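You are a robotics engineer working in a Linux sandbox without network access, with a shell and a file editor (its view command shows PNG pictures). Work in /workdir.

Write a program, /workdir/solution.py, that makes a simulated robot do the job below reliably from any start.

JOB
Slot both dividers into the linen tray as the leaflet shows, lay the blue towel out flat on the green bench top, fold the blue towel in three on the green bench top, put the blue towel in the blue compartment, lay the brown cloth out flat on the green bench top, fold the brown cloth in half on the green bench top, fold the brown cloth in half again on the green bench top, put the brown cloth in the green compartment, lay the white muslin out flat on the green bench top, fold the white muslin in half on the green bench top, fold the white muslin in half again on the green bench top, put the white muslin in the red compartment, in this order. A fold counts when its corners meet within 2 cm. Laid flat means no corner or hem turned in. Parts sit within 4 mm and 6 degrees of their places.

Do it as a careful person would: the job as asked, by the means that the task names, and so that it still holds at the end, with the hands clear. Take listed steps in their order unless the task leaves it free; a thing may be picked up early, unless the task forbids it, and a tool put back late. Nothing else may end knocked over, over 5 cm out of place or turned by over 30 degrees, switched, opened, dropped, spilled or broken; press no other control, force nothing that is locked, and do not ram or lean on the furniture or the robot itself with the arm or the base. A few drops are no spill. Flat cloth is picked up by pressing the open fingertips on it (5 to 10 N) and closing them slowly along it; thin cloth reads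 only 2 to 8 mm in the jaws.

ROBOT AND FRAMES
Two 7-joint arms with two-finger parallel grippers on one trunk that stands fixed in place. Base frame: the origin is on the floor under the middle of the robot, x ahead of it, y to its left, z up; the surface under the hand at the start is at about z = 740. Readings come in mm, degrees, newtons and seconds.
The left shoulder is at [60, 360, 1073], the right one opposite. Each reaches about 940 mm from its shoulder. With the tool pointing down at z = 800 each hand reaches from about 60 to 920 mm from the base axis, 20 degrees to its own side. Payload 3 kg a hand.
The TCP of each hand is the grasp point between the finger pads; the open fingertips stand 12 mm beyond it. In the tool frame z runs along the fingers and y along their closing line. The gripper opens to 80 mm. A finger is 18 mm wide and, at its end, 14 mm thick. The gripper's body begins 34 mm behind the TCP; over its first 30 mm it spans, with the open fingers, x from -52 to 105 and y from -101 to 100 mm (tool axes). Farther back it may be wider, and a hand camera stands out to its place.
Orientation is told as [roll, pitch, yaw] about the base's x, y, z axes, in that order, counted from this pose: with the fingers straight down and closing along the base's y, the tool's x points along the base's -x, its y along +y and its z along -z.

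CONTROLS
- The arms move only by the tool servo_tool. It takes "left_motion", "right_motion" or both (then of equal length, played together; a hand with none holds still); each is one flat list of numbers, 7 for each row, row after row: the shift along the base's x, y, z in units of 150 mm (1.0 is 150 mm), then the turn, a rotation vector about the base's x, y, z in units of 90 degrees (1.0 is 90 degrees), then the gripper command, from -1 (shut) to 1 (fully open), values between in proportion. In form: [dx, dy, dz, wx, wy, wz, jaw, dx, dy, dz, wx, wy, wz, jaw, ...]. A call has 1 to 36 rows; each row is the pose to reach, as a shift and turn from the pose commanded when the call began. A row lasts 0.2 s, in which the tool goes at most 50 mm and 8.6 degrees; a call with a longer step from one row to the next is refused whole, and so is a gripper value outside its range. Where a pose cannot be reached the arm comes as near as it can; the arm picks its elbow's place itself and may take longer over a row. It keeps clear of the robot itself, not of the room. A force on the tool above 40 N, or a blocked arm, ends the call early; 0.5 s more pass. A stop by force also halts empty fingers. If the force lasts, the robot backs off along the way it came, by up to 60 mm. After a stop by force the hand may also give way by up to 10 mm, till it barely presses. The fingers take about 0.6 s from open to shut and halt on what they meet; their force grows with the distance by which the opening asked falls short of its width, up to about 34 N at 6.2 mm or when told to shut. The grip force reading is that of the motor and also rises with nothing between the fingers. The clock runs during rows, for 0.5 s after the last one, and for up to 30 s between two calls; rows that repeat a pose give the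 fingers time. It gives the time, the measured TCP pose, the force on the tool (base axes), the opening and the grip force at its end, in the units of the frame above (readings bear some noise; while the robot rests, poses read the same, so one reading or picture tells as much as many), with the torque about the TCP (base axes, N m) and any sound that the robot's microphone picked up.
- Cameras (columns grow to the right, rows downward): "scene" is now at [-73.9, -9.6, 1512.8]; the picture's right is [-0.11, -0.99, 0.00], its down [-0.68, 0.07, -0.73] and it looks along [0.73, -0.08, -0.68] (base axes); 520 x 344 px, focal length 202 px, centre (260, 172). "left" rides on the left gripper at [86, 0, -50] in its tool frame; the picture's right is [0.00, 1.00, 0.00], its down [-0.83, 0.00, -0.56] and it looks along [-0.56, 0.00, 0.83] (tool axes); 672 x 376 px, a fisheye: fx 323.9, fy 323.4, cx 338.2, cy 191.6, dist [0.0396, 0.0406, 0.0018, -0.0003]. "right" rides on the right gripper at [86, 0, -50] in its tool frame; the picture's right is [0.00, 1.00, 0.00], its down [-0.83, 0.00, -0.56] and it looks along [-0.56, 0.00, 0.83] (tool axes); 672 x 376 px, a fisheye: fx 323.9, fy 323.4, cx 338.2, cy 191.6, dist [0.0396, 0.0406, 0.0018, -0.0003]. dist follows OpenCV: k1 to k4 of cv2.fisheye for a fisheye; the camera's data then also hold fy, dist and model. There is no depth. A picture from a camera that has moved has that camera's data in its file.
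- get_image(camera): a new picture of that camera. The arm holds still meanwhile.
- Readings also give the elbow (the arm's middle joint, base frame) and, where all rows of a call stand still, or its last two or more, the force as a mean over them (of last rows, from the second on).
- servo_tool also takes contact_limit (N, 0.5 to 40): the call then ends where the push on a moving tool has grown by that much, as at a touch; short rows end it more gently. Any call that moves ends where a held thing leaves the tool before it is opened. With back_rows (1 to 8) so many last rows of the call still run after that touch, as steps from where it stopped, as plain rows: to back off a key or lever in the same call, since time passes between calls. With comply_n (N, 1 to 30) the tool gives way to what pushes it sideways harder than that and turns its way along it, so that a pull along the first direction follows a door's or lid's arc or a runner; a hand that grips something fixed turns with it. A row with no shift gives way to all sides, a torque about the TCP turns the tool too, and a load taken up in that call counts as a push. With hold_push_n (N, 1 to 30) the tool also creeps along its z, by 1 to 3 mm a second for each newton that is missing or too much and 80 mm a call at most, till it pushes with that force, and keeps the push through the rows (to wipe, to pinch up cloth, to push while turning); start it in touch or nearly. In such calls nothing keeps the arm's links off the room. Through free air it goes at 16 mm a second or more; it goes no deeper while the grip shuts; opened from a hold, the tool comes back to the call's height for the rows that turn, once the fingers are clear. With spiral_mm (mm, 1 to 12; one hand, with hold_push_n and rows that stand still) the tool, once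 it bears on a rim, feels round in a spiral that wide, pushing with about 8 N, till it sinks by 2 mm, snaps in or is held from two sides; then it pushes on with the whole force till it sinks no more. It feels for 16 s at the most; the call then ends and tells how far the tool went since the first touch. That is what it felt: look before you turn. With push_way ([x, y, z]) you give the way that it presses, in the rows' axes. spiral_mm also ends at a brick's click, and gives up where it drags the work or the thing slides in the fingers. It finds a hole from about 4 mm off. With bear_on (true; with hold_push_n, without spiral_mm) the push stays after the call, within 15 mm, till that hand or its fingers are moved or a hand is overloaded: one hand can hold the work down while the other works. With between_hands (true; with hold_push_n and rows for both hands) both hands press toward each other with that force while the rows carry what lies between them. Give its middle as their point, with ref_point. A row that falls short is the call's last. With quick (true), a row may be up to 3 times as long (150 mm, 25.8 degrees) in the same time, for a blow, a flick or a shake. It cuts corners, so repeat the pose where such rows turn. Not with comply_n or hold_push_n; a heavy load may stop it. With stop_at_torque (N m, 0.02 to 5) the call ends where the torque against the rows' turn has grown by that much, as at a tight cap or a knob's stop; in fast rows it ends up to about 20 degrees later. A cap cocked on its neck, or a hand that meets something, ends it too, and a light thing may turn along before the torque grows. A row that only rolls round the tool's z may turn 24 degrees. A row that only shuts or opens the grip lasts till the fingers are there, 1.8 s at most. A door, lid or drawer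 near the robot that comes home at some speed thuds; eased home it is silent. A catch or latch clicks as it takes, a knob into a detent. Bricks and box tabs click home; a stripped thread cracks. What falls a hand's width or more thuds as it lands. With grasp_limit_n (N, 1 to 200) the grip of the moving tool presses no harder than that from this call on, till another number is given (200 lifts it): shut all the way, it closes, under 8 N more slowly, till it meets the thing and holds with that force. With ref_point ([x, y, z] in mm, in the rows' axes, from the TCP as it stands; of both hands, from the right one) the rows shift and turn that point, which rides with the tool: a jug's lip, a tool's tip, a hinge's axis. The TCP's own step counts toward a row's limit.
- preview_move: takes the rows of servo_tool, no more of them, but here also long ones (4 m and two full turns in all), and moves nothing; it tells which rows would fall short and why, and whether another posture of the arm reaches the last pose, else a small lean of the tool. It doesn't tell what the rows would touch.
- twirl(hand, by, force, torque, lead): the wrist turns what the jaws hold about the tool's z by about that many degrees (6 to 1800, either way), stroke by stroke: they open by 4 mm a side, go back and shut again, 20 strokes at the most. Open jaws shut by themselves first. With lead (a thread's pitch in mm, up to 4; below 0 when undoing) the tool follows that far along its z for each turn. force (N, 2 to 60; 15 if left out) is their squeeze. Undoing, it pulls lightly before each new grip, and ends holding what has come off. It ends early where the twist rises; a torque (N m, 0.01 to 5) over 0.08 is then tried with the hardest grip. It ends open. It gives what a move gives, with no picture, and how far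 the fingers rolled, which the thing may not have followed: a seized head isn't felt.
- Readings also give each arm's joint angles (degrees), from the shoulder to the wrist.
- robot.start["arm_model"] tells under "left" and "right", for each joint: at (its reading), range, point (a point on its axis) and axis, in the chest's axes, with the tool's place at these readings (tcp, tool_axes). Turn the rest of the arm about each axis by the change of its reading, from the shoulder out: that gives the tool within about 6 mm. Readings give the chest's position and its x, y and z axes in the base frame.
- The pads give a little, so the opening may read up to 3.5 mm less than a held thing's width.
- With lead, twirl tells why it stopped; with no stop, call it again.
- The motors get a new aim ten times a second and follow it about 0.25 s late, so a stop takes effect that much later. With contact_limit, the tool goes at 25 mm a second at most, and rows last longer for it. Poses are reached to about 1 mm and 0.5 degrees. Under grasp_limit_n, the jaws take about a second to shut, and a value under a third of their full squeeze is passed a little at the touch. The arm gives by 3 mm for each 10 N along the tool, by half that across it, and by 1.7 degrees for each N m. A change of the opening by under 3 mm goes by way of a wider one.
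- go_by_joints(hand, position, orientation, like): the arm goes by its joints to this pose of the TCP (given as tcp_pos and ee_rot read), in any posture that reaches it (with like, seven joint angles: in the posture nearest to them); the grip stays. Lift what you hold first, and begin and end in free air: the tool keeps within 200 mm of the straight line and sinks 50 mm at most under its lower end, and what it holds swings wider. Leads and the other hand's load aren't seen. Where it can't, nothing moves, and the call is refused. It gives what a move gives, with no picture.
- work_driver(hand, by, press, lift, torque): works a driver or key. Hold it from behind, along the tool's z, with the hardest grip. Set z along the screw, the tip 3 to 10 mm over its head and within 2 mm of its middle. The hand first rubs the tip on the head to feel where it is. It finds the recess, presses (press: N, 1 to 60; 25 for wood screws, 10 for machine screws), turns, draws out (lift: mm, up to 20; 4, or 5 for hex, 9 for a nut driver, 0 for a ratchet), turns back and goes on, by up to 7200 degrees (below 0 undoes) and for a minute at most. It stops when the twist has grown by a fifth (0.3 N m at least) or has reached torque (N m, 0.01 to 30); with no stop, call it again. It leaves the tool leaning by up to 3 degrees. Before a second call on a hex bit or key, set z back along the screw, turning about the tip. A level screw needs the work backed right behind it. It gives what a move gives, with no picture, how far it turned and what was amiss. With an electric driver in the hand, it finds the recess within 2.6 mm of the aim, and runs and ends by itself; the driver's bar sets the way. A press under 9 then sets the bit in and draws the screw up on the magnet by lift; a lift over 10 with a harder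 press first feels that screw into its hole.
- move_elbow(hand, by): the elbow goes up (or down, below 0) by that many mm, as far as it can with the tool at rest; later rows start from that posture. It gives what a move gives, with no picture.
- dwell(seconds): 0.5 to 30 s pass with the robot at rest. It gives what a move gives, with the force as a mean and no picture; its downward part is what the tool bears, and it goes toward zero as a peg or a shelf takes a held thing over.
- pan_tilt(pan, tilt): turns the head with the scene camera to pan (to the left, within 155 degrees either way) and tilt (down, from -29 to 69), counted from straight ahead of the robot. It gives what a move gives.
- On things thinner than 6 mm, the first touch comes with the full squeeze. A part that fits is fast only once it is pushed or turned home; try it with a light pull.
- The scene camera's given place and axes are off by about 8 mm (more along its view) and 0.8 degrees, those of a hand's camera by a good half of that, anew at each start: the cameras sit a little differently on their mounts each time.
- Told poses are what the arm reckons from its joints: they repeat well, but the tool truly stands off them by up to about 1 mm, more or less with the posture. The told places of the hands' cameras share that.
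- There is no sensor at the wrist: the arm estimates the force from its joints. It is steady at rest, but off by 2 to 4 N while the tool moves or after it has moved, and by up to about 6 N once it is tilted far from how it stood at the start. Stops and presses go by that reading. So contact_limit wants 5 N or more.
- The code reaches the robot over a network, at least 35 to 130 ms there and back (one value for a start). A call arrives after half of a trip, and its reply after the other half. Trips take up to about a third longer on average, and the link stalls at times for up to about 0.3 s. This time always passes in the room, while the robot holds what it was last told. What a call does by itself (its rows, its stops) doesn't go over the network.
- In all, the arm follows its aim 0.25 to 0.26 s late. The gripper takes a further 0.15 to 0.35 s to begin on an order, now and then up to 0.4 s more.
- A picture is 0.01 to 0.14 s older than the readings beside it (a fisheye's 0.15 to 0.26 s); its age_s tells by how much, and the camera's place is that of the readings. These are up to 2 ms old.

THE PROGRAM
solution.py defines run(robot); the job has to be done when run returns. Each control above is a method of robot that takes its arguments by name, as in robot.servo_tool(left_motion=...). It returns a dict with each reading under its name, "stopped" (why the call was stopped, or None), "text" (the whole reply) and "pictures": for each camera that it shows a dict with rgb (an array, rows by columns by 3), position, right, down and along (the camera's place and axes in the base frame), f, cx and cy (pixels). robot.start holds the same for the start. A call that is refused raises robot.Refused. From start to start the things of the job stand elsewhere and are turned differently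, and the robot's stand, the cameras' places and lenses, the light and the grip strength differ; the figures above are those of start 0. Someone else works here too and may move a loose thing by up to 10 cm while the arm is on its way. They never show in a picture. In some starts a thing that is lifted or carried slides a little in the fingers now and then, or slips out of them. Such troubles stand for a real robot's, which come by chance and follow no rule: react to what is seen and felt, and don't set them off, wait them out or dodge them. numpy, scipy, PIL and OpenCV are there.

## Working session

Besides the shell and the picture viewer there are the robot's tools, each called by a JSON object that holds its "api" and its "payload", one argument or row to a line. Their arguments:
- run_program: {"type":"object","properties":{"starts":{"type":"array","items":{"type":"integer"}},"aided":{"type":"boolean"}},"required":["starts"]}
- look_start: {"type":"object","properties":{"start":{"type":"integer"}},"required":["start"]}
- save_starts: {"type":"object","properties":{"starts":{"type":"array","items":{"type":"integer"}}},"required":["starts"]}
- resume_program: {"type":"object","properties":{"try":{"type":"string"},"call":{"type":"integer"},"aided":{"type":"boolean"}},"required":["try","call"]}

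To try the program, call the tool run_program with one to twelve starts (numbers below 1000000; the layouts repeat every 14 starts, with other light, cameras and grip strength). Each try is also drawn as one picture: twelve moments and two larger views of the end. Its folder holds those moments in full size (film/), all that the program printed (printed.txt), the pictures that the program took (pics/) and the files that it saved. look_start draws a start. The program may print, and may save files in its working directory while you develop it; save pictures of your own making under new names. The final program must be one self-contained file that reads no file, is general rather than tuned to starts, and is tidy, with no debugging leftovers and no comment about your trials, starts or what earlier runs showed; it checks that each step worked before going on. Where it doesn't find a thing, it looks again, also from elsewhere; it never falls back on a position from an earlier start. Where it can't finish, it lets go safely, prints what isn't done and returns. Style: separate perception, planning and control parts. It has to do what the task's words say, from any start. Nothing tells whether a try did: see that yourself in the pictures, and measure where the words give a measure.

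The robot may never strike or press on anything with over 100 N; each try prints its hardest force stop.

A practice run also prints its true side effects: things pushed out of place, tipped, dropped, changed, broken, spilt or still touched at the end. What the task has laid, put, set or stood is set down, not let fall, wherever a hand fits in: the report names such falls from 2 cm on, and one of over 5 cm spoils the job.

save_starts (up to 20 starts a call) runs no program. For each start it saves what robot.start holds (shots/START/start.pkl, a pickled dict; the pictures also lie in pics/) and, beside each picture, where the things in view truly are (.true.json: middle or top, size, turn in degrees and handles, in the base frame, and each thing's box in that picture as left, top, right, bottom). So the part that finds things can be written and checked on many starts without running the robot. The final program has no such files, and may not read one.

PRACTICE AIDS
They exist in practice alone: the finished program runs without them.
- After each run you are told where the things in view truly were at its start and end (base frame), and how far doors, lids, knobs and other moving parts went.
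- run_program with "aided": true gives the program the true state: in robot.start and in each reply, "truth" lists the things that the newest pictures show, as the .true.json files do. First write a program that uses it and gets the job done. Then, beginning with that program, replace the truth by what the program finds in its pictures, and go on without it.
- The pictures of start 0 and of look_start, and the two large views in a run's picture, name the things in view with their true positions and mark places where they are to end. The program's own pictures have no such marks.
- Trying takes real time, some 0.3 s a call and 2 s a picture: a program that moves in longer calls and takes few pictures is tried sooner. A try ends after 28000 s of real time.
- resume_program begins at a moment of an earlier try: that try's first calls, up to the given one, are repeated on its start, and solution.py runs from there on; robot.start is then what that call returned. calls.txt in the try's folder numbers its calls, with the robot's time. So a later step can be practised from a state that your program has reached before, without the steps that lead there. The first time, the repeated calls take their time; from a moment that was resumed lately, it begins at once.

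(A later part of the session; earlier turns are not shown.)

```bash
cd /workdir; ls dev; wc -l dev/p*.py; python3 dev/smoke.py
```

```text
base0.py
build.sh
bycall.py
ds.py
e_a.py
e_cal.py
e_dev.py
e_div.py
e_f.py
e_g.py
e_h.py
e_i.py
e_j.py
e_k.py
e_lib.py
e_m.py
e_sq.py
ed.py
harness.py
kinks.py
lg.sh
mkcal.py
mkds.py
mont.py
off.py
p0_head.py
p1_geom.py
p2a_view.py
p2b_tray.py
p2c_cloth.py
p2d_panel.py
p3a_pose.py
p3b_cloth.py
p3c_fold.py
p4a_arms.py
p4b_handling.py
p5a_job.py
p5b_cloth.py
pk.sh
seq.py
sm.sh
smoke.py
t_back.py
t_back2.py
t_cal.py
t_cal2.py
t_cal3.py
t_chk.py
t_chk2.py
t_chk3.py
t_col.py
t_div.py
t_div2.py
t_f1.py
t_fine.py
t_flat.py
t_fold.py
t_fv.py
t_neat.py
t_over.py
t_pair.py
t_pair2.py
t_seg.py
t_sit.py
t_tip.py
    77 dev/p0_head.py
    68 dev/p1_geom.py
   201 dev/p2a_view.py
   206 dev/p2b_tray.py
   176 dev/p2c_cloth.py
   138 dev/p2d_panel.py
   214 dev/p3a_pose.py
   219 dev/p3b_cloth.py
   183 dev/p3c_fold.py
   148 dev/p4a_arms.py
    96 dev/p4b_handling.py
   154 dev/p5a_job.py
   486 dev/p5b_cloth.py
  2366 total
0 blue towel ok 174
  pinch (-90, 90) [ 668. -487.  758.    1.    0.    0.   44.]
  pinch (90, 90) None
  pinch (0, -90) [ 762. -665.  758.    1.    0.    0.   44.]
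  pinch (-160, 90) [ 598. -488.  758.    1.    0.    0.   44.]
  pinch (-90, 20) [ 670. -557.  758.   91.    0.    0.   44.]
  pinch (-90, 215) [ 666. -362.  758.   91.    0.    0.   44.]
  pinch (150, -90) None
0 brown cloth ok 210
  aside (700, 0) [899. 251.]
  aside (850, -100) [945. 271.]
  aside (620, 120) [899. 251.]
  aside (880, 200) [899. 251.]
0 white muslin ok 210
  aside (700, 0) [664. 251.]
  aside (850, -100) [710. 271.]
  aside (620, 120) [664. 251.]
  aside (880, 200) [664. 251.]
100 blue towel ok 173
100 brown cloth ok 207
  aside (700, 0) [899. 351.]
  aside (850, -100) [945. 371.]
  aside (620, 120) [899. 351.]
  aside (880, 300) [880. 300.]
100 white muslin ok 206
  aside (700, 0) [664. 351.]
  aside (850, -100) [710. 371.]
  aside (620, 120) [664. 351.]
  aside (880, 300) [880. 300.]
-50 blue towel ok 174
-50 brown cloth ok 210
  aside (700, 0) [899. 201.]
  aside (850, -100) [945. 221.]
  aside (620, 120) [899. 201.]
  aside (880, 150) [899. 201.]
-50 white muslin ok 210
  aside (700, 0) [664. 201.]
  aside (850, -100) [710. 221.]
  aside (620, 120) [664. 201.]
  aside (880, 150) [664. 201.]
```

```bash
cd /workdir/dev; cat p0_head.py p1_geom.py p2a_view.py
```

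```text
"""Fit the dividers into the linen tray, then spread, fold and stow three cloths.

Lengths are in mm, angles in degrees, forces in N; places are in the robot's base frame.
The file has four parts: geometry, perception, planning and control. The job follows them.
"""
import itertools
from dataclasses import dataclass, replace
from functools import partial

import cv2
import numpy as np
from scipy import ndimage
from scipy.optimize import least_squares
from scipy.spatial.transform import Rotation

# The robot
HANDS = ("left", "right")
SIDE = {"left": 1.0, "right": -1.0}
SHOULDER = {"left": np.array([60.0, 360.0, 1073.0]), "right": np.array([60.0, -360.0, 1073.0])}
WRIST_REACH, WRIST_BEHIND_TCP, WRIST_ASIDE = 715.0, 207.0, 88.0
WRIST_TURN = (-203.0, 113.0)
FINGERTIP, FULLY_OPEN = 12.0, 80.0
GRIPPER_UNDERSIDE = [(x, y, -34.0) for x, half in ((-52, 60), (0, 101), (105, 60)) for y in (-half, half)]
HAND_BALLS = np.array([(0, -70, -62, 36), (0, 70, -62, 36), (0, 0, -70, 52), (75, -35, -60, 36),
                       (75, 35, -60, 36), (0, 0, -140, 58), (0, 0, -215, 62)], float)
CAMERA_IN_TOOL, CAMERA_SQUINT = np.array([86.0, 0.0, -50.0]), 34.0

# The bench, the tray and its dividers
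BENCH_Z, BENCH_WIDTH, BENCH_RIM = 740.0, 1176.0, 12.0
BACK_LIMIT = 960.0
TRAY_HALF, TRAY_INNER_HALF = 186.0, 178.0
TRAY_FLOOR_Z, TRAY_RIM_Z = BENCH_Z + 6.0, BENCH_Z + 40.0
PATCH_NEAR, PATCH_FAR = 12.0, 171.0
COMPARTMENT_MIDDLE = 91.5
DIVIDER_THICKNESS, DIVIDER_HEIGHT = 10.0, 42.0


@dataclass(frozen=True)
class Divider:
    """A divider, its place in the tray's frame, and where along it the fingers may hold it."""
    name: str
    length: float
    place: tuple
    turn: float
    holds: tuple


DIVIDERS = (Divider("long divider", 354.0, (0.0, 0.0), 0.0, (28.0, -28.0)),
            Divider("short divider", 171.0, (0.0, COMPARTMENT_MIDDLE), 90.0, (0, 25, -25, 45, -45)))


@dataclass(frozen=True)
class Cloth:
    """A cloth, its place in the tray's frame, and how far out it is set aside if it is in the way.

    Each fold takes its front over a share of its depth, and some mm on for what the crease takes up.
    """
    name: str
    colour: str
    size: tuple
    folds: tuple
    patch: str
    place: tuple
    parking_x: float = 0.0


IN_THREE, IN_QUARTERS = ((2 / 3, -4.0), (1.0, -2.0)), ((1.0, 6.0), (1.0, -1.0))
CLOTHS = (Cloth("blue towel", "blue", (415.0, 297.0), IN_THREE, "blue patch", (0.0, -COMPARTMENT_MIDDLE)),
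          Cloth("brown cloth", "brown", (277.0, 277.0), IN_QUARTERS, "green patch",
                (COMPARTMENT_MIDDLE, COMPARTMENT_MIDDLE), 905.0),
          Cloth("white muslin", "white", (277.0, 277.0), IN_QUARTERS, "red patch",
                (-COMPARTMENT_MIDDLE, COMPARTMENT_MIDDLE), 670.0))
CLOTH_COLOURS = tuple(cloth.colour for cloth in CLOTHS)


def cloths_after(cloth):
    return CLOTHS[CLOTHS.index(cloth) + 1:]


# ----------------------------------------------------------------------------------------------
# Geometry
# ----------------------------------------------------------------------------------------------

UP = np.array([0.0, 0.0, 1.0])
FINGERS_DOWN = np.diag([-1.0, 1.0, -1.0])


def unit(v):
    v = np.asarray(v, float)
    return v / max(np.linalg.norm(v), 1e-9)


def heading(degrees):
    return np.array([np.cos(np.radians(degrees)), np.sin(np.radians(degrees))])


def bearing(v):
    return float(np.degrees(np.arctan2(v[1], v[0])))


def left_of(v):
    return np.array([-v[1], v[0]])


def wrap(angle, period=360.0):
    return (angle + period / 2) % period - period / 2


def dist(a, b):
    return float(np.linalg.norm(np.asarray(a, float) - np.asarray(b, float)))


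def logistic(odds):
    return float(1 / (1 + np.exp(-odds)))


def at_height(xy, z):
    xy = np.asarray(xy, float)
    return np.concatenate([xy[..., :2], np.full(xy.shape[:-1] + (1,), z)], axis=-1)


def rotation(vector_degrees):
    return Rotation.from_rotvec(np.asarray(vector_degrees, float), degrees=True).as_matrix()


def fit_line(points):
    """The middle of the points, and their direction from the first toward the last."""
    middle = points.mean(axis=0)
    direction = np.linalg.svd(points - middle, full_matrices=False)[2][0]
    return middle, direction if direction @ (points[-1] - points[0]) >= 0 else -direction


@dataclass
class Frame:
    """A place and a turn in the plane of the bench."""
    origin: np.ndarray
    yaw: float

    def world(self, local):
        local, x = np.asarray(local, float), heading(self.yaw)
        return self.origin + local[..., :1] * x + local[..., 1:2] * left_of(x)

    def local(self, world):
        x = heading(self.yaw)
        return (np.asarray(world, float)[..., :2] - self.origin) @ np.array([x, left_of(x)]).T


# ----------------------------------------------------------------------------------------------
# Perception
# ----------------------------------------------------------------------------------------------

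# Colours as log(red/green), log(blue/green), counted from the green of the bench top.
TINT = {"bench": (0.0, 0.0), "wood": (0.40, -0.34), "red patch": (0.92, -0.05),
        "green patch": (-0.26, -0.28), "blue patch": (-0.21, 0.45),
        "blue": (-0.17, 0.41), "brown": (0.43, -0.33), "white": (0.17, 0.04)}


class Camera:
    """What has been learnt of a camera: the errors of its told pose, and its colour cast.

    `mount` holds a shift and a turn in the camera's axes, then the arm's tilt about x and y.
    """
    MOUNT_SPREAD = (4.0, 4.0, 4.0, 0.45, 0.45, 0.45, 0.3, 0.3)

    def __init__(self):
        self.mount = np.zeros(8)
        self.bench_chroma = np.zeros(2)

    def learn_cast(self, view):
        self.bench_chroma = np.zeros(2)
        rgb, shown = view.sample(Grid(550, 1000, -450, 450, 4.0).points(BENCH_Z))
        tints, commonest = view.tint(rgb[shown]), np.array([-0.19, -0.10])
        for radius in (0.2, 0.12, 0.08, 0.06):
            near = np.linalg.norm(tints - commonest, axis=1) < radius
            if near.sum() > 50:
                commonest = np.median(tints[near], axis=0)
        self.bench_chroma = commonest


class View:
    """One picture, and the mapping between it and the room."""

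    def __init__(self, picture, camera, opening=None):
        self.picture, self.camera = picture, camera
        self.told_axes = Rotation.from_matrix(
            np.array([picture[k] for k in ("right", "down", "along")], float).T).as_matrix()
        self.rgb = np.asarray(picture["rgb"], np.float32)
        self.free = self._outside_fingers(opening)

    @property
    def position(self):
        return self.picture["position"] + self.told_axes @ self.camera.mount[:3]

    def _pixels(self, in_camera):
        p = self.picture
        radius = np.maximum(np.hypot(in_camera[..., 0], in_camera[..., 1]), 1e-9)
        angle = np.minimum(np.arctan2(radius, in_camera[..., 2]), 1.5)
        if p.get("model") == "fisheye":
            bent = angle * np.polyval(list(p["dist"])[::-1] + [1.0], angle ** 2)
        else:
            bent = np.tan(angle)
        focal = np.array([p["f"], p.get("fy", p["f"])])
        return in_camera[..., :2] * (bent / radius)[..., None] * focal + [p["cx"], p["cy"]]

    def project(self, points):
        mount = self.camera.mount
        axes = rotation([*mount[6:], 0.0]) @ self.told_axes @ rotation(mount[3:6])
        return self._pixels((points - self.position) @ axes) - 0.5

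    def slid_to(self, points, z):
        """Where the lines of sight through these points cross a height."""
        rays = points - self.position
        return self.position + rays * (z - self.position[2]) / rays[..., 2:]

    def _outside_fingers(self, opening):
        free = np.ones(self.rgb.shape[:2], np.uint8)
        if opening is not None:
            camera_axes = np.array([[0, 1, 0], [-0.83, 0, -0.56], [-0.56, 0, 0.83]]).T
            for side in (-1, 1):
                box = [(x, side * (opening / 2 + y), z) for x in (-16, 16)
                       for y, z in ((-8, 16), (22, 16), (42, -36), (-8, -36))]
                outline = self._pixels((np.array(box) - CAMERA_IN_TOOL) @ camera_axes)
                cv2.fillConvexPoly(free, cv2.convexHull(outline.astype(np.int32)), 0)
        free[[0, -1], :] = free[:, [0, -1]] = 0
        return free

    def sample(self, points):
        """Colours at a 2-D array of points in the room, and which of them the picture shows."""
        x, y = np.moveaxis(self.project(points).astype(np.float32), -1, 0)
        return (cv2.remap(self.rgb, x, y, cv2.INTER_LINEAR),
                cv2.remap(self.free, x, y, cv2.INTER_NEAREST) > 0)

    def tint(self, rgb):
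        """Colour ratios, which are much the same in light and in shade."""
        log = np.log(rgb + 4.0)
        return log[..., ::2] - log[..., 1:2] - self.camera.bench_chroma

    def mismatch(self, rgb, name):
        """How far colours are from a named one. Overexposure makes it paler."""
        fullness = np.where(rgb.max(axis=-1, keepdims=True) > 248, 0.7, 1.0)
        return np.linalg.norm(self.tint(rgb) - fullness * TINT[name], axis=-1)

    def coloured(self, points, name, tolerance):
        rgb, shown = self.sample(points)
        return shown & (self.mismatch(cv2.blur(rgb, (3, 3)), name) < tolerance)


class Grid:
    """A level raster: rows run along x, columns along y."""

    def __init__(self, x0, x1, y0, y1, step):
        self.first, self.step = np.array([x0, y0], float), step
        self.xy = np.stack(np.meshgrid(np.arange(x0, x1, step), np.arange(y0, y1, step),
                                       indexing="ij"), axis=-1).astype(float)

    @classmethod
    def around(cls, xy, half, step):
        return cls(xy[0] - half, xy[0] + half, xy[1] - half, xy[1] + half, step)

    def points(self, z):
        return at_height(self.xy, z)

    def at(self, raster, xy):
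        cell = np.moveaxis((np.asarray(xy) - self.first) / self.step, -1, 0)
        return ndimage.map_coordinates(raster.astype(np.float32), cell, order=1)


def blobs(mask, least=1):
    """The connected parts of a mask, largest first."""
    count, labels, stats, _ = cv2.connectedComponentsWithStats(mask.astype(np.uint8))
    order = 1 + np.argsort(-stats[1:count, cv2.CC_STAT_AREA])
    return [labels == i for i in order if stats[i, cv2.CC_STAT_AREA] >= least]


def opened(mask, size):
    disc = cv2.getStructuringElement(cv2.MORPH_ELLIPSE, (size, size))
    return cv2.morphologyEx(mask.astype(np.uint8), cv2.MORPH_OPEN, disc) > 0


def closed(mask, size):
    return ~opened(~mask, size)


def find_edges(view, points, outward, inside, outside, search):
    """Look along `outward` from each point for the step between two colours.

    Gives which points have such a step, and the pixels of those steps.
    """
    pixel = np.median(np.linalg.norm(points - view.position, axis=1)) / view.picture["f"]
    offsets = np.arange(-search - 3 * pixel, search + 3 * pixel, pixel / 4)
    lines = points[:, None] + offsets[:, None] * outward[:, None]
    rgb, shown = view.sample(lines)
    change = np.subtract(TINT[outside], TINT[inside])
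    share = (view.tint(rgb) - TINT[inside]) @ change / (change @ change)
    slope = ndimage.gaussian_filter1d(np.clip(share, -0.2, 1.2), 4, axis=1, order=1)
    rows = np.arange(len(points))
    peak = 10 + np.argmax(slope[:, 10:-10], axis=1)
    before, after = rgb[rows, peak - 10], rgb[rows, peak + 10]
    found = (shown[rows, peak - 10] & shown[rows, peak + 10]
             & (view.mismatch(before, inside) < 0.22) & (view.mismatch(after, outside) < 0.35))
    across = rgb[rows[:, None], peak[:, None] + np.arange(-10, 11)] - before[:, None]
    step = after - before
    mixed = np.einsum("nkc,nc->nk", across, step) / (np.sum(step ** 2, axis=1)[:, None] + 1e-6)
    where = offsets[peak] + (0.5 - mixed).sum(axis=1) * pixel / 4
    found &= np.abs(where - offsets[peak]) < 1.5 * pixel
    return found, view.project(points + where[:, None] * outward)[found]


def along_edges(edges, spacing):
    """Points on (start, end) edges with their normals, which point to the edge's right."""
    points, normals = [], []
    for start, end in np.asarray(edges, float):
        count = max(int(dist(start, end) / spacing), 2)
        points += list(start + np.linspace(0.06, 0.94, count)[:, None] * (end - start))
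        normals += [-left_of(unit(end - start))] * count
    return np.array(points), np.array(normals)


def box_edges(x0, x1, y0, y1):
    corners = [(x0, y0), (x1, y0), (x1, y1), (x0, y1)]
    return list(zip(corners, corners[1:] + corners[:1]))


class EdgeMatch:
    """Points of a model's edges, paired with the edges that one view shows."""

    def __init__(self, view, frame, z, local, normals, inside, outside, search):
        self.view, self.z, self.local, self.pixels, self.normals = view, z, local[:0], None, None
        if len(local) == 0:
            return
        points = at_height(frame.world(local), z)
        outward = at_height(frame.world(normals) - frame.origin, 0.0)
        found, self.pixels = find_edges(view, points, outward, inside, outside, search)
        tangent = view.project(points + np.cross(UP, outward)) - view.project(points)
        tangent = tangent[found] / np.linalg.norm(tangent[found], axis=1, keepdims=True)
        self.local, self.normals = local[found], tangent[:, ::-1] * [1, -1]

    def errors(self, frame):
        if len(self.local) == 0:
            return np.zeros(0)
        pixels = self.view.project(at_height(frame.world(self.local), self.z))
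        return np.sum((pixels - self.pixels) * self.normals, axis=1)


def robust_fit(errors, start, scale):
    return least_squares(errors, start, loss="cauchy", f_scale=scale, max_nfev=25).x
```

```bash
cd /workdir/dev; cat p2b_tray.py p3a_pose.py
```

```text
# The tray's frame: x runs from the red compartment to the green one, the blue one lies at -y.
PATCHES = {"red patch": (-PATCH_FAR, -PATCH_NEAR, PATCH_NEAR, PATCH_FAR),
           "green patch": (PATCH_NEAR, PATCH_FAR, PATCH_NEAR, PATCH_FAR),
           "blue patch": (-PATCH_FAR, PATCH_FAR, -PATCH_FAR, -PATCH_NEAR)}


def spot_tray(view):
    """The tray's rough frame from two neighbouring floor patches, or None."""
    grid = Grid(400, 1200, -1000, 700, 4.0)
    points = grid.points(TRAY_FLOOR_Z)
    middles = {}
    for name, (x0, x1, y0, y1) in PATCHES.items():
        least = 0.4 * (x1 - x0) * (y1 - y0) / grid.step ** 2
        parts = blobs(opened(view.coloured(points, name, 0.2), 3), least)
        middles[name] = [grid.xy[part].mean(axis=0) for part in parts]
    for other, direction in (("green patch", 0.0), ("blue patch", -63.4)):
        apart = COMPARTMENT_MIDDLE * (2.0 if other == "green patch" else np.sqrt(5.0))
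        for red, middle in itertools.product(middles["red patch"], middles[other]):
            if abs(dist(red, middle) - apart) < 30:
                turned = Frame(red, bearing(middle - red) - direction)
                return Frame(turned.world([COMPARTMENT_MIDDLE, -COMPARTMENT_MIDDLE]), turned.yaw)
    return None


def match_tray(view, tray, search):
    eye = tray.local(view.position)
    wall_share = (TRAY_RIM_Z - TRAY_FLOOR_Z) / (view.position[2] - TRAY_FLOOR_Z)
    matches = []
    for name, box in PATCHES.items():
        local, normals = along_edges(box_edges(*box), 9.0)
        beyond = local + 2.0 * normals
        clear = np.abs(beyond + wall_share * (eye - beyond)).max(axis=1) < TRAY_INNER_HALF
        matches.append(EdgeMatch(view, tray, TRAY_FLOOR_Z, local[clear], normals[clear],
                                 name, "wood", search))
    return matches


def floor_in_sight(view, grid, tray):
    """For each floor patch and for the bench round the tray, where no wall hides it from a view."""
    points = grid.points(TRAY_FLOOR_Z)
    ends = tray.local(np.array([view.slid_to(points, z) for z in (BENCH_Z, TRAY_FLOOR_Z + DIVIDER_HEIGHT)]))
    floors = {name: np.all((ends > (x0, y0)) & (ends < (x1, y1)), axis=(0, -1))
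              for name, (x0, x1, y0, y1) in PATCHES.items()}
    floors["bench"] = np.all(np.abs(ends) > TRAY_HALF + 4, axis=0).any(axis=-1)
    shown = view.sample(points)[1]
    return {name: floor & shown for name, floor in floors.items()}


def on_green_top(bench, xy):
    ahead, left = np.moveaxis(bench.local(xy), -1, 0)
    return (ahead > 4) & (left < -4) & (left > 4 - BENCH_WIDTH)


def spot_bench(view):
    """The frame at the near left corner of the green top, x pointing away; or None."""
    grid = Grid(350, 950, -500, 900, 3.0)
    parts = blobs(opened(view.coloured(grid.points(BENCH_Z), "bench", 0.085), 3), 4000)
    if not parts:
        return None
    green = grid.xy[parts[0]]

    def corner(yaw):
        turned = Frame(np.zeros(2), yaw)
        local = turned.local(green)
        near, left = np.percentile(local[:, 0], 0.2), np.percentile(local[:, 1], 99.9)
        return np.sum(local[:, 0] < near + 15), Frame(turned.world([near, left]), yaw)

    return max(map(corner, np.arange(-20, 20.1, 0.5)), key=lambda c: c[0])[1]


def match_bench(view, bench, search):
    local, normals = along_edges([((0, 0), (0, -1100)), ((550, 0), (0, 0))], 12.0)
    near = np.linalg.norm(bench.world(local) - view.position[:2], axis=1) < 550
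    return [EdgeMatch(view, bench, BENCH_Z, local[near], normals[near], "bench", "wood", search)]


def calibrate(views, cameras, tray, bench):
    """Fit the cameras' mounts, the tray and the bench to the edges in many views.

    The mounts are written into `cameras`. Also gives the median error in pixels.
    """
    mount_spread = np.tile(Camera.MOUNT_SPREAD, len(cameras))

    def unpack(p):
        for camera, mount in zip(cameras, np.split(p[6:], len(cameras))):
            camera.mount = mount
        return Frame(p[0:2], p[2]), Frame(p[3:5], p[5])

    def errors(p):
        tray, bench = unpack(p)
        return np.concatenate([m.errors(tray) for m in on_tray]
                              + [m.errors(bench) for m in on_bench] + [0.3 * p[6:] / mount_spread])

    p = np.concatenate([tray.origin, [tray.yaw], bench.origin, [bench.yaw]]
                       + [camera.mount for camera in cameras])
    for search in (20.0, 8.0, 3.0):
        tray, bench = unpack(p)
        on_tray = [m for view in views for m in match_tray(view, tray, search)]
        on_bench = [m for view in views for m in match_bench(view, bench, search)]
        p = robust_fit(errors, p, search / 8)
    return (*unpack(p), float(np.median(np.abs(errors(p)))))


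def fit_frame(frame, match, least):
    """Refine a frame by the edges that `match(frame, search)` finds; None if too few agree."""
    for search in (14.0, 14.0, 6.0, 2.5):
        matches, start = match(frame, search), np.append(frame.origin, frame.yaw)

        def errors(p):
            return np.concatenate([m.errors(Frame(p[:2], p[2])) for m in matches]
                                  + [0.2 * (p - start)])

        p = robust_fit(errors, start, search / 6)
        frame = Frame(p[:2], p[2])
    return frame if np.sum(np.abs(errors(p)) < 1.2) >= least else None


def find_tray(view):
    rough = spot_tray(view)
    return rough and fit_frame(rough, lambda frame, search: match_tray(view, frame, search), 60)


def spot_divider(views, divider, tray, bench):
    """The rough frame of a divider that stands on the bench, x along it; or None."""
    grid = Grid(500, 1100, -900, 600, 3.0)
    points = grid.points(BENCH_Z + DIVIDER_HEIGHT / 2)
    wood = on_green_top(bench, grid.xy)
    seen = np.zeros_like(wood)
    for view in views:
        shown = view.sample(points)[1]
        for z in (BENCH_Z, TRAY_RIM_Z):
            shown &= np.abs(tray.local(view.slid_to(points, z))).max(axis=-1) > TRAY_HALF + 4
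        wood &= view.coloured(points, "wood", 0.25) | ~shown
        seen |= shown
    wood &= seen
    half, best = divider.length / 2, (0.6, None)
    offsets = Grid.around((0, 0), 3 * (half // 3 + 14) + 1.5, 3.0).xy + 1.5
    for yaw in np.arange(-90, 90, 2.0):
        along, across = np.abs(np.moveaxis(Frame(np.zeros(2), yaw).local(offsets), -1, 0))
        core = (along < half) & (across < 3.5)
        flanks = (along < half) & (np.abs(across - 27) < 4)
        ends = (np.abs(along - half - 26) < 10) & (across < 5)
        kernel = core / core.sum() - flanks / flanks.sum() - ends / ends.sum()
        score = cv2.filter2D(wood.astype(np.float32), -1, kernel, borderType=cv2.BORDER_CONSTANT)
        if score.max() > best[0]:
            best = score.max(), Frame(grid.xy[score > score.max() - 0.005].mean(axis=0), yaw)
    return best[1]


def match_divider(view, divider, frame, search):
    """Match the sides of a standing divider: of each the lower edge if it is in sight."""
    eye, matches = frame.local(view.position), []
    for side in (-1, 1):
        ends = side * np.array([(1, 1), (-1, 1)]) * (divider.length / 2, DIVIDER_THICKNESS / 2)
        local, normals = along_edges([ends], 6.0)
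        plain = np.abs(local[:, 0]) > 16
        z = BENCH_Z if (eye - local[0]) @ normals[0] > 0 else BENCH_Z + DIVIDER_HEIGHT
        matches.append(EdgeMatch(view, frame, z, local[plain], normals[plain], "wood", "bench", search))
    return matches


def slid_to_ends(view, divider, frame):
    """The frame, slid along a standing divider till its ends show best; None if neither shows."""
    step, half = 0.5, divider.length / 2
    along = np.arange(-half - 45, half + 45.1, step)
    top = frame.world(np.stack(np.meshgrid(along, (-2.0, 0.0, 2.0)), axis=-1))
    rgb, shown = view.sample(at_height(top, BENCH_Z + DIVIDER_HEIGHT))
    wood = np.array(TINT["wood"])
    share = (np.clip(2.5 * (view.tint(rgb) @ wood) / (wood @ wood) - 0.45, 0.0, 1.0) * shown).mean(axis=0)

    def contrast(shift):
        beyond = np.abs(along - shift) - half
        return share[(beyond < 0) & (beyond > -14)].mean() - 0.7 * share[(beyond > 0) & (beyond < 7)].mean()

    shift = max(np.arange(-36, 36.1, step), key=contrast)
    return Frame(frame.world([shift, 0.0]), frame.yaw) if contrast(shift) > 0.5 else None


def find_divider(view, divider, tray, bench):
    """The exact frame of a standing divider, from a view from above it; or None."""
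    frame = spot_divider([view], divider, tray, bench)
    frame = frame and fit_frame(frame, partial(match_divider, view, divider), divider.length / 6)
    return frame and slid_to_ends(view, divider, frame)


def hides_floor(view, divider, tray, beyond):
    """For both halves of a divider's place, how much of the floor patch behind it is hidden.

    It is looked at from the red compartment's side, past a line that far beyond the top's middle.
    """
    frame = Frame(tray.world(divider.place), tray.yaw + divider.turn)
    along = np.outer((-1, 1), np.linspace(0.15, 0.33, 12) * divider.length)
    local = np.stack([along, np.full_like(along, -beyond)], axis=-1)
    rgb, shown = view.sample(at_height(frame.world(local), TRAY_FLOOR_Z + DIVIDER_HEIGHT))
    return 1 - np.mean(shown & (view.mismatch(rgb, "green patch" if divider.turn else "blue patch") < 0.25), axis=1)


def stands_over_slots(view, divider, tray):
    return hides_floor(view, divider, tray, 0.0).min() > 0.7


def sits_in_slots(view, divider, tray):
    """Whether the divider stands in its place, and no higher than it should."""
    return stands_over_slots(view, divider, tray) and hides_floor(view, divider, tray, DIVIDER_THICKNESS + 1).max() < 0.5


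# ----------------------------------------------------------------------------------------------
# Planning
# ----------------------------------------------------------------------------------------------

@dataclass(frozen=True, eq=False)
class Pose:
    """A hand's pose and opening.

    At yaw 0 the fingers close along y and the camera is on the robot's side of them. `lean` is
    the level direction in which the fingers point; its length is their angle from the vertical.
    """
    position: np.ndarray
    yaw: float = 0.0
    lean: tuple = (0.0, 0.0)
    opening: float = FULLY_OPEN

    @classmethod
    def from_vector(cls, v):
        return cls(np.array(v[:3]), float(v[3]), np.array(v[4:6]), float(v[6]))

    @classmethod
    def from_axes(cls, position, axes, near_yaw, opening):
        fingers = axes[:, 2]
        lean = unit(fingers[:2]) * np.degrees(np.arccos(np.clip(-fingers[2], -1, 1)))
        upright = rotation([-lean[1], lean[0], 0.0]) @ axes
        yaw = near_yaw + wrap(bearing(-upright[:, 0]) - near_yaw)
        return cls(np.array(position, float), yaw, lean, opening)

    @property
    def vector(self):
        return np.concatenate([self.position, [self.yaw], self.lean, [self.opening]])

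    @property
    def axes(self):
        return rotation([self.lean[1], -self.lean[0], 0]) @ rotation([0, 0, self.yaw]) @ FINGERS_DOWN

    @property
    def xy(self):
        return np.asarray(self.position[:2], float)

    def but(self, **changes):
        return replace(self, **changes)

    def toward(self, other, share):
        return Pose.from_vector(self.vector + share * (other.vector - self.vector))

    def at_z(self, z):
        return self.but(position=at_height(self.position, z))

    def shifted(self, xy=(0.0, 0.0), up=0.0):
        return self.but(position=self.position + np.append(xy, up))


def in_reach(hand, pose, margin=0.0):
    fingers = pose.axes[:, 2]
    to_shoulder = SHOULDER[hand] - pose.position + WRIST_BEHIND_TCP * fingers
    along = to_shoulder @ fingers
    across = np.linalg.norm(to_shoulder - along * fingers)
    return np.hypot(along, across - WRIST_ASIDE) <= WRIST_REACH - margin


def leant_to_reach(hand, pose, direction=None, most=45.0, margin=0.0):
    """The pose with the least extra lean that brings it within reach, or None."""
    direction = unit(pose.xy - SHOULDER[hand][:2] if direction is None else direction)
    for angle in np.arange(0.0, most + 0.1, 2.5):
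        leant = pose.but(lean=pose.lean + angle * direction)
        if in_reach(hand, leant, margin):
            return leant
    return None


def drawn_into_reach(hand, pose):
    """The pose, moved level toward the shoulder as far as need be."""
    step = 5.0 * unit(SHOULDER[hand][:2] - pose.xy)
    moved = (pose.shifted(i * step) for i in range(80))
    return next((p for p in moved if in_reach(hand, p, margin=3.0)), pose)


def yaw_range(hand, xy):
    """The least and the greatest yaw that the wrist allows at a place."""
    return np.sort(bearing(xy - SHOULDER[hand][:2]) + SIDE[hand] * np.array(WRIST_TURN))


def jaw_yaws(hand, xy, yaw):
    """The usable yaws that close the fingers along the same line as `yaw`."""
    low, high = yaw_range(hand, xy)
    return [float(y) for y in wrap(yaw, 180.0) + np.arange(-360, 361, 180) if low <= y <= high]


def jaw_yaw(hand, xy, yaw, liked):
    return min(jaw_yaws(hand, xy, yaw), key=lambda y: abs(y - liked))


def underside(pose):
    """The corners of the gripper's body on the fingers' side."""
    return pose.position + np.array(GRIPPER_UNDERSIDE) @ pose.axes.T


def clearance(poses):
    """The least distance between the two hands."""
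    left, right = (poses[hand].position + HAND_BALLS[:, :3] @ poses[hand].axes.T for hand in HANDS)
    radii = HAND_BALLS[:, 3]
    return (np.linalg.norm(left[:, None] - right, axis=2) - radii[:, None] - radii).min()


def kept_apart(poses, margin=45.0):
    """The two poses, moved away from each other as far as need be."""
    step = 6.0 * unit(poses["left"].xy - poses["right"].xy + [0.0, 1.0])
    for _ in range(40):
        if clearance(poses) >= margin:
            break
        poses = {hand: drawn_into_reach(hand, pose.shifted(SIDE[hand] * step))
                 for hand, pose in poses.items()}
    return poses


def together(steps):
    """A list of poses by hand, as paths by hand."""
    return {hand: [step[hand] for step in steps] for hand in steps[0]}


def route(starts, goals, height):
    """Steps for both hands that keep them apart, and no lower than `height` on the way."""
    def raised(poses):
        return {hand: drawn_into_reach(hand, pose.at_z(max(pose.position[2], height)))
                for hand, pose in poses.items()}

    first, last = raised(starts), raised(goals)
    way = [{hand: first[hand].toward(last[hand], share).but(opening=goals[hand].opening)
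            for hand in HANDS} for share in np.linspace(0, 1, 8)]
    if min(map(clearance, way)) < 45:
        way = [kept_apart(step) for step in way]
    else:
        way = [way[-1]]
    steps = [first] + way + [last, goals]
    return [step for before, step in zip([starts] + steps, steps)
            if any(dist(before[hand].vector, step[hand].vector) > 1 for hand in HANDS)] or [goals]


def camera_pose(place, yaw, tilt):
    """The pose that puts the hand's camera there, looking `tilt` ahead of straight down."""
    pose = Pose(np.zeros(3), yaw, (tilt - CAMERA_SQUINT) * heading(yaw))
    return pose.but(position=np.asarray(place, float) - pose.axes @ CAMERA_IN_TOOL)


def survey_poses(tray, bench):
    """Pairs of poses from which the cameras see the tray and the bench's edges from many sides."""
    left = [((100, -90), 1050, -75, 34), ((100, -270), 1050, 100, 34), ((60, -370), 1100, -50, 34),
            ((120, -170), 910, -90, 20), ((-120, -170), 910, -90, 20)]
    right = [((-55, 245), 1030, -80, 34), ((-15, -165), 1040, 90, 29), ((45, 55), 1060, 150, 34),
             ((-95, 230), 920, 90, 20), ((-335, 230), 910, 90, 20)]
    return [{"left": camera_pose(at_height(bench.world(l[0]), l[1]), *l[2:]),
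             "right": camera_pose(at_height(tray.world(r[0]), r[1]), *r[2:])}
            for l, r in zip(left, right)]


def pose_above(xy, height, divider):
    """The right hand's pose for looking straight down, the picture's width along a divider."""
    return camera_pose(at_height(xy, BENCH_Z + height), 90.0 + divider.turn, 5.0)


def pose_beside(tray):
    """The right hand's pose for looking into the tray from over the red compartment's corner."""
    return camera_pose(at_height(tray.world((-130, 160)), BENCH_Z + 330), tray.yaw - 30, 30.0)


def divider_grasp(divider, frame):
    """The right hand's pose for taking a standing divider, or None.

    Where the divider is far, the hand leans across it; the fingers then tip it to their faces.
    """
    yaw = jaw_yaw("right", frame.origin, frame.yaw, 180.0 - divider.turn)
    across = left_of(heading(yaw))
    across *= np.sign(across @ (frame.origin - SHOULDER["right"][:2]))
    grasps = []
    for offset in divider.holds:
        upright = Pose(at_height(frame.origin + offset * heading(yaw), BENCH_Z + 33), yaw, opening=42.0)
        grasps.append(leant_to_reach("right", upright, across, most=32.5))
    return min(filter(None, grasps), key=lambda grasp: np.linalg.norm(grasp.lean), default=None)


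def divider_place(divider, tray):
    return Frame(tray.world(divider.place), tray.yaw + divider.turn)


def moved_with(grasp, start, goal, up=0.0):
    """The pose in which a divider, taken by `grasp` where it stood at `start`, stands at `goal`."""
    yaw = jaw_yaw("right", goal.origin, goal.yaw, grasp.yaw)
    xy = goal.origin + (grasp.xy - start.origin) @ heading(grasp.yaw) * heading(yaw)
    return Pose(at_height(xy, grasp.position[2] + up), yaw, opening=0.0)


def insertion_path(divider, seat, tray):
    """From over the slots to where both ends of the divider are level between the walls.

    The divider is hardly shorter than the gap. So one end is dipped in first and kept against its
    wall till the other is in: the long divider's heavier end, the short one's at the long divider.
    Each end weaves a little on its way down, so that it drops into the slot if it meets a rib.
    """
    ahead = heading(seat.yaw) * np.sign(unit(tray.origin - seat.xy) @ heading(seat.yaw))
    to_first_end = (tray.world(divider.place) - seat.xy) @ ahead + divider.length / 2
    rim = TRAY_RIM_Z - TRAY_FLOOR_Z + (4.0 if divider.turn else 1.0)

    def pose(along, up, tilt, weave=0.0, swing=0.0):
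        across = weave + swing * to_first_end / divider.length
        return (seat.shifted(along * ahead + across * left_of(ahead), rim + up)
                .but(yaw=seat.yaw - np.degrees(swing / divider.length), lean=-tilt * ahead))

    first_end = [pose(-3.0, up, 3.2, weave=2.5 * (-1) ** k) for k, up in enumerate(np.arange(13.0, 1.0, -1.5))]
    second_end = [pose(5.0, -8.0 - 5.0 * share, 3.2 * (1 - share), swing=4.0 * (-1) ** k)
                  for k, share in enumerate(np.linspace(0.0, 1.0, 8))]
    return [pose(-3.0, 22.0, 3.2), *first_end, pose(4.5, -1.0, 3.2), *second_end, pose(3.0, -16.0, 0.0)]
```

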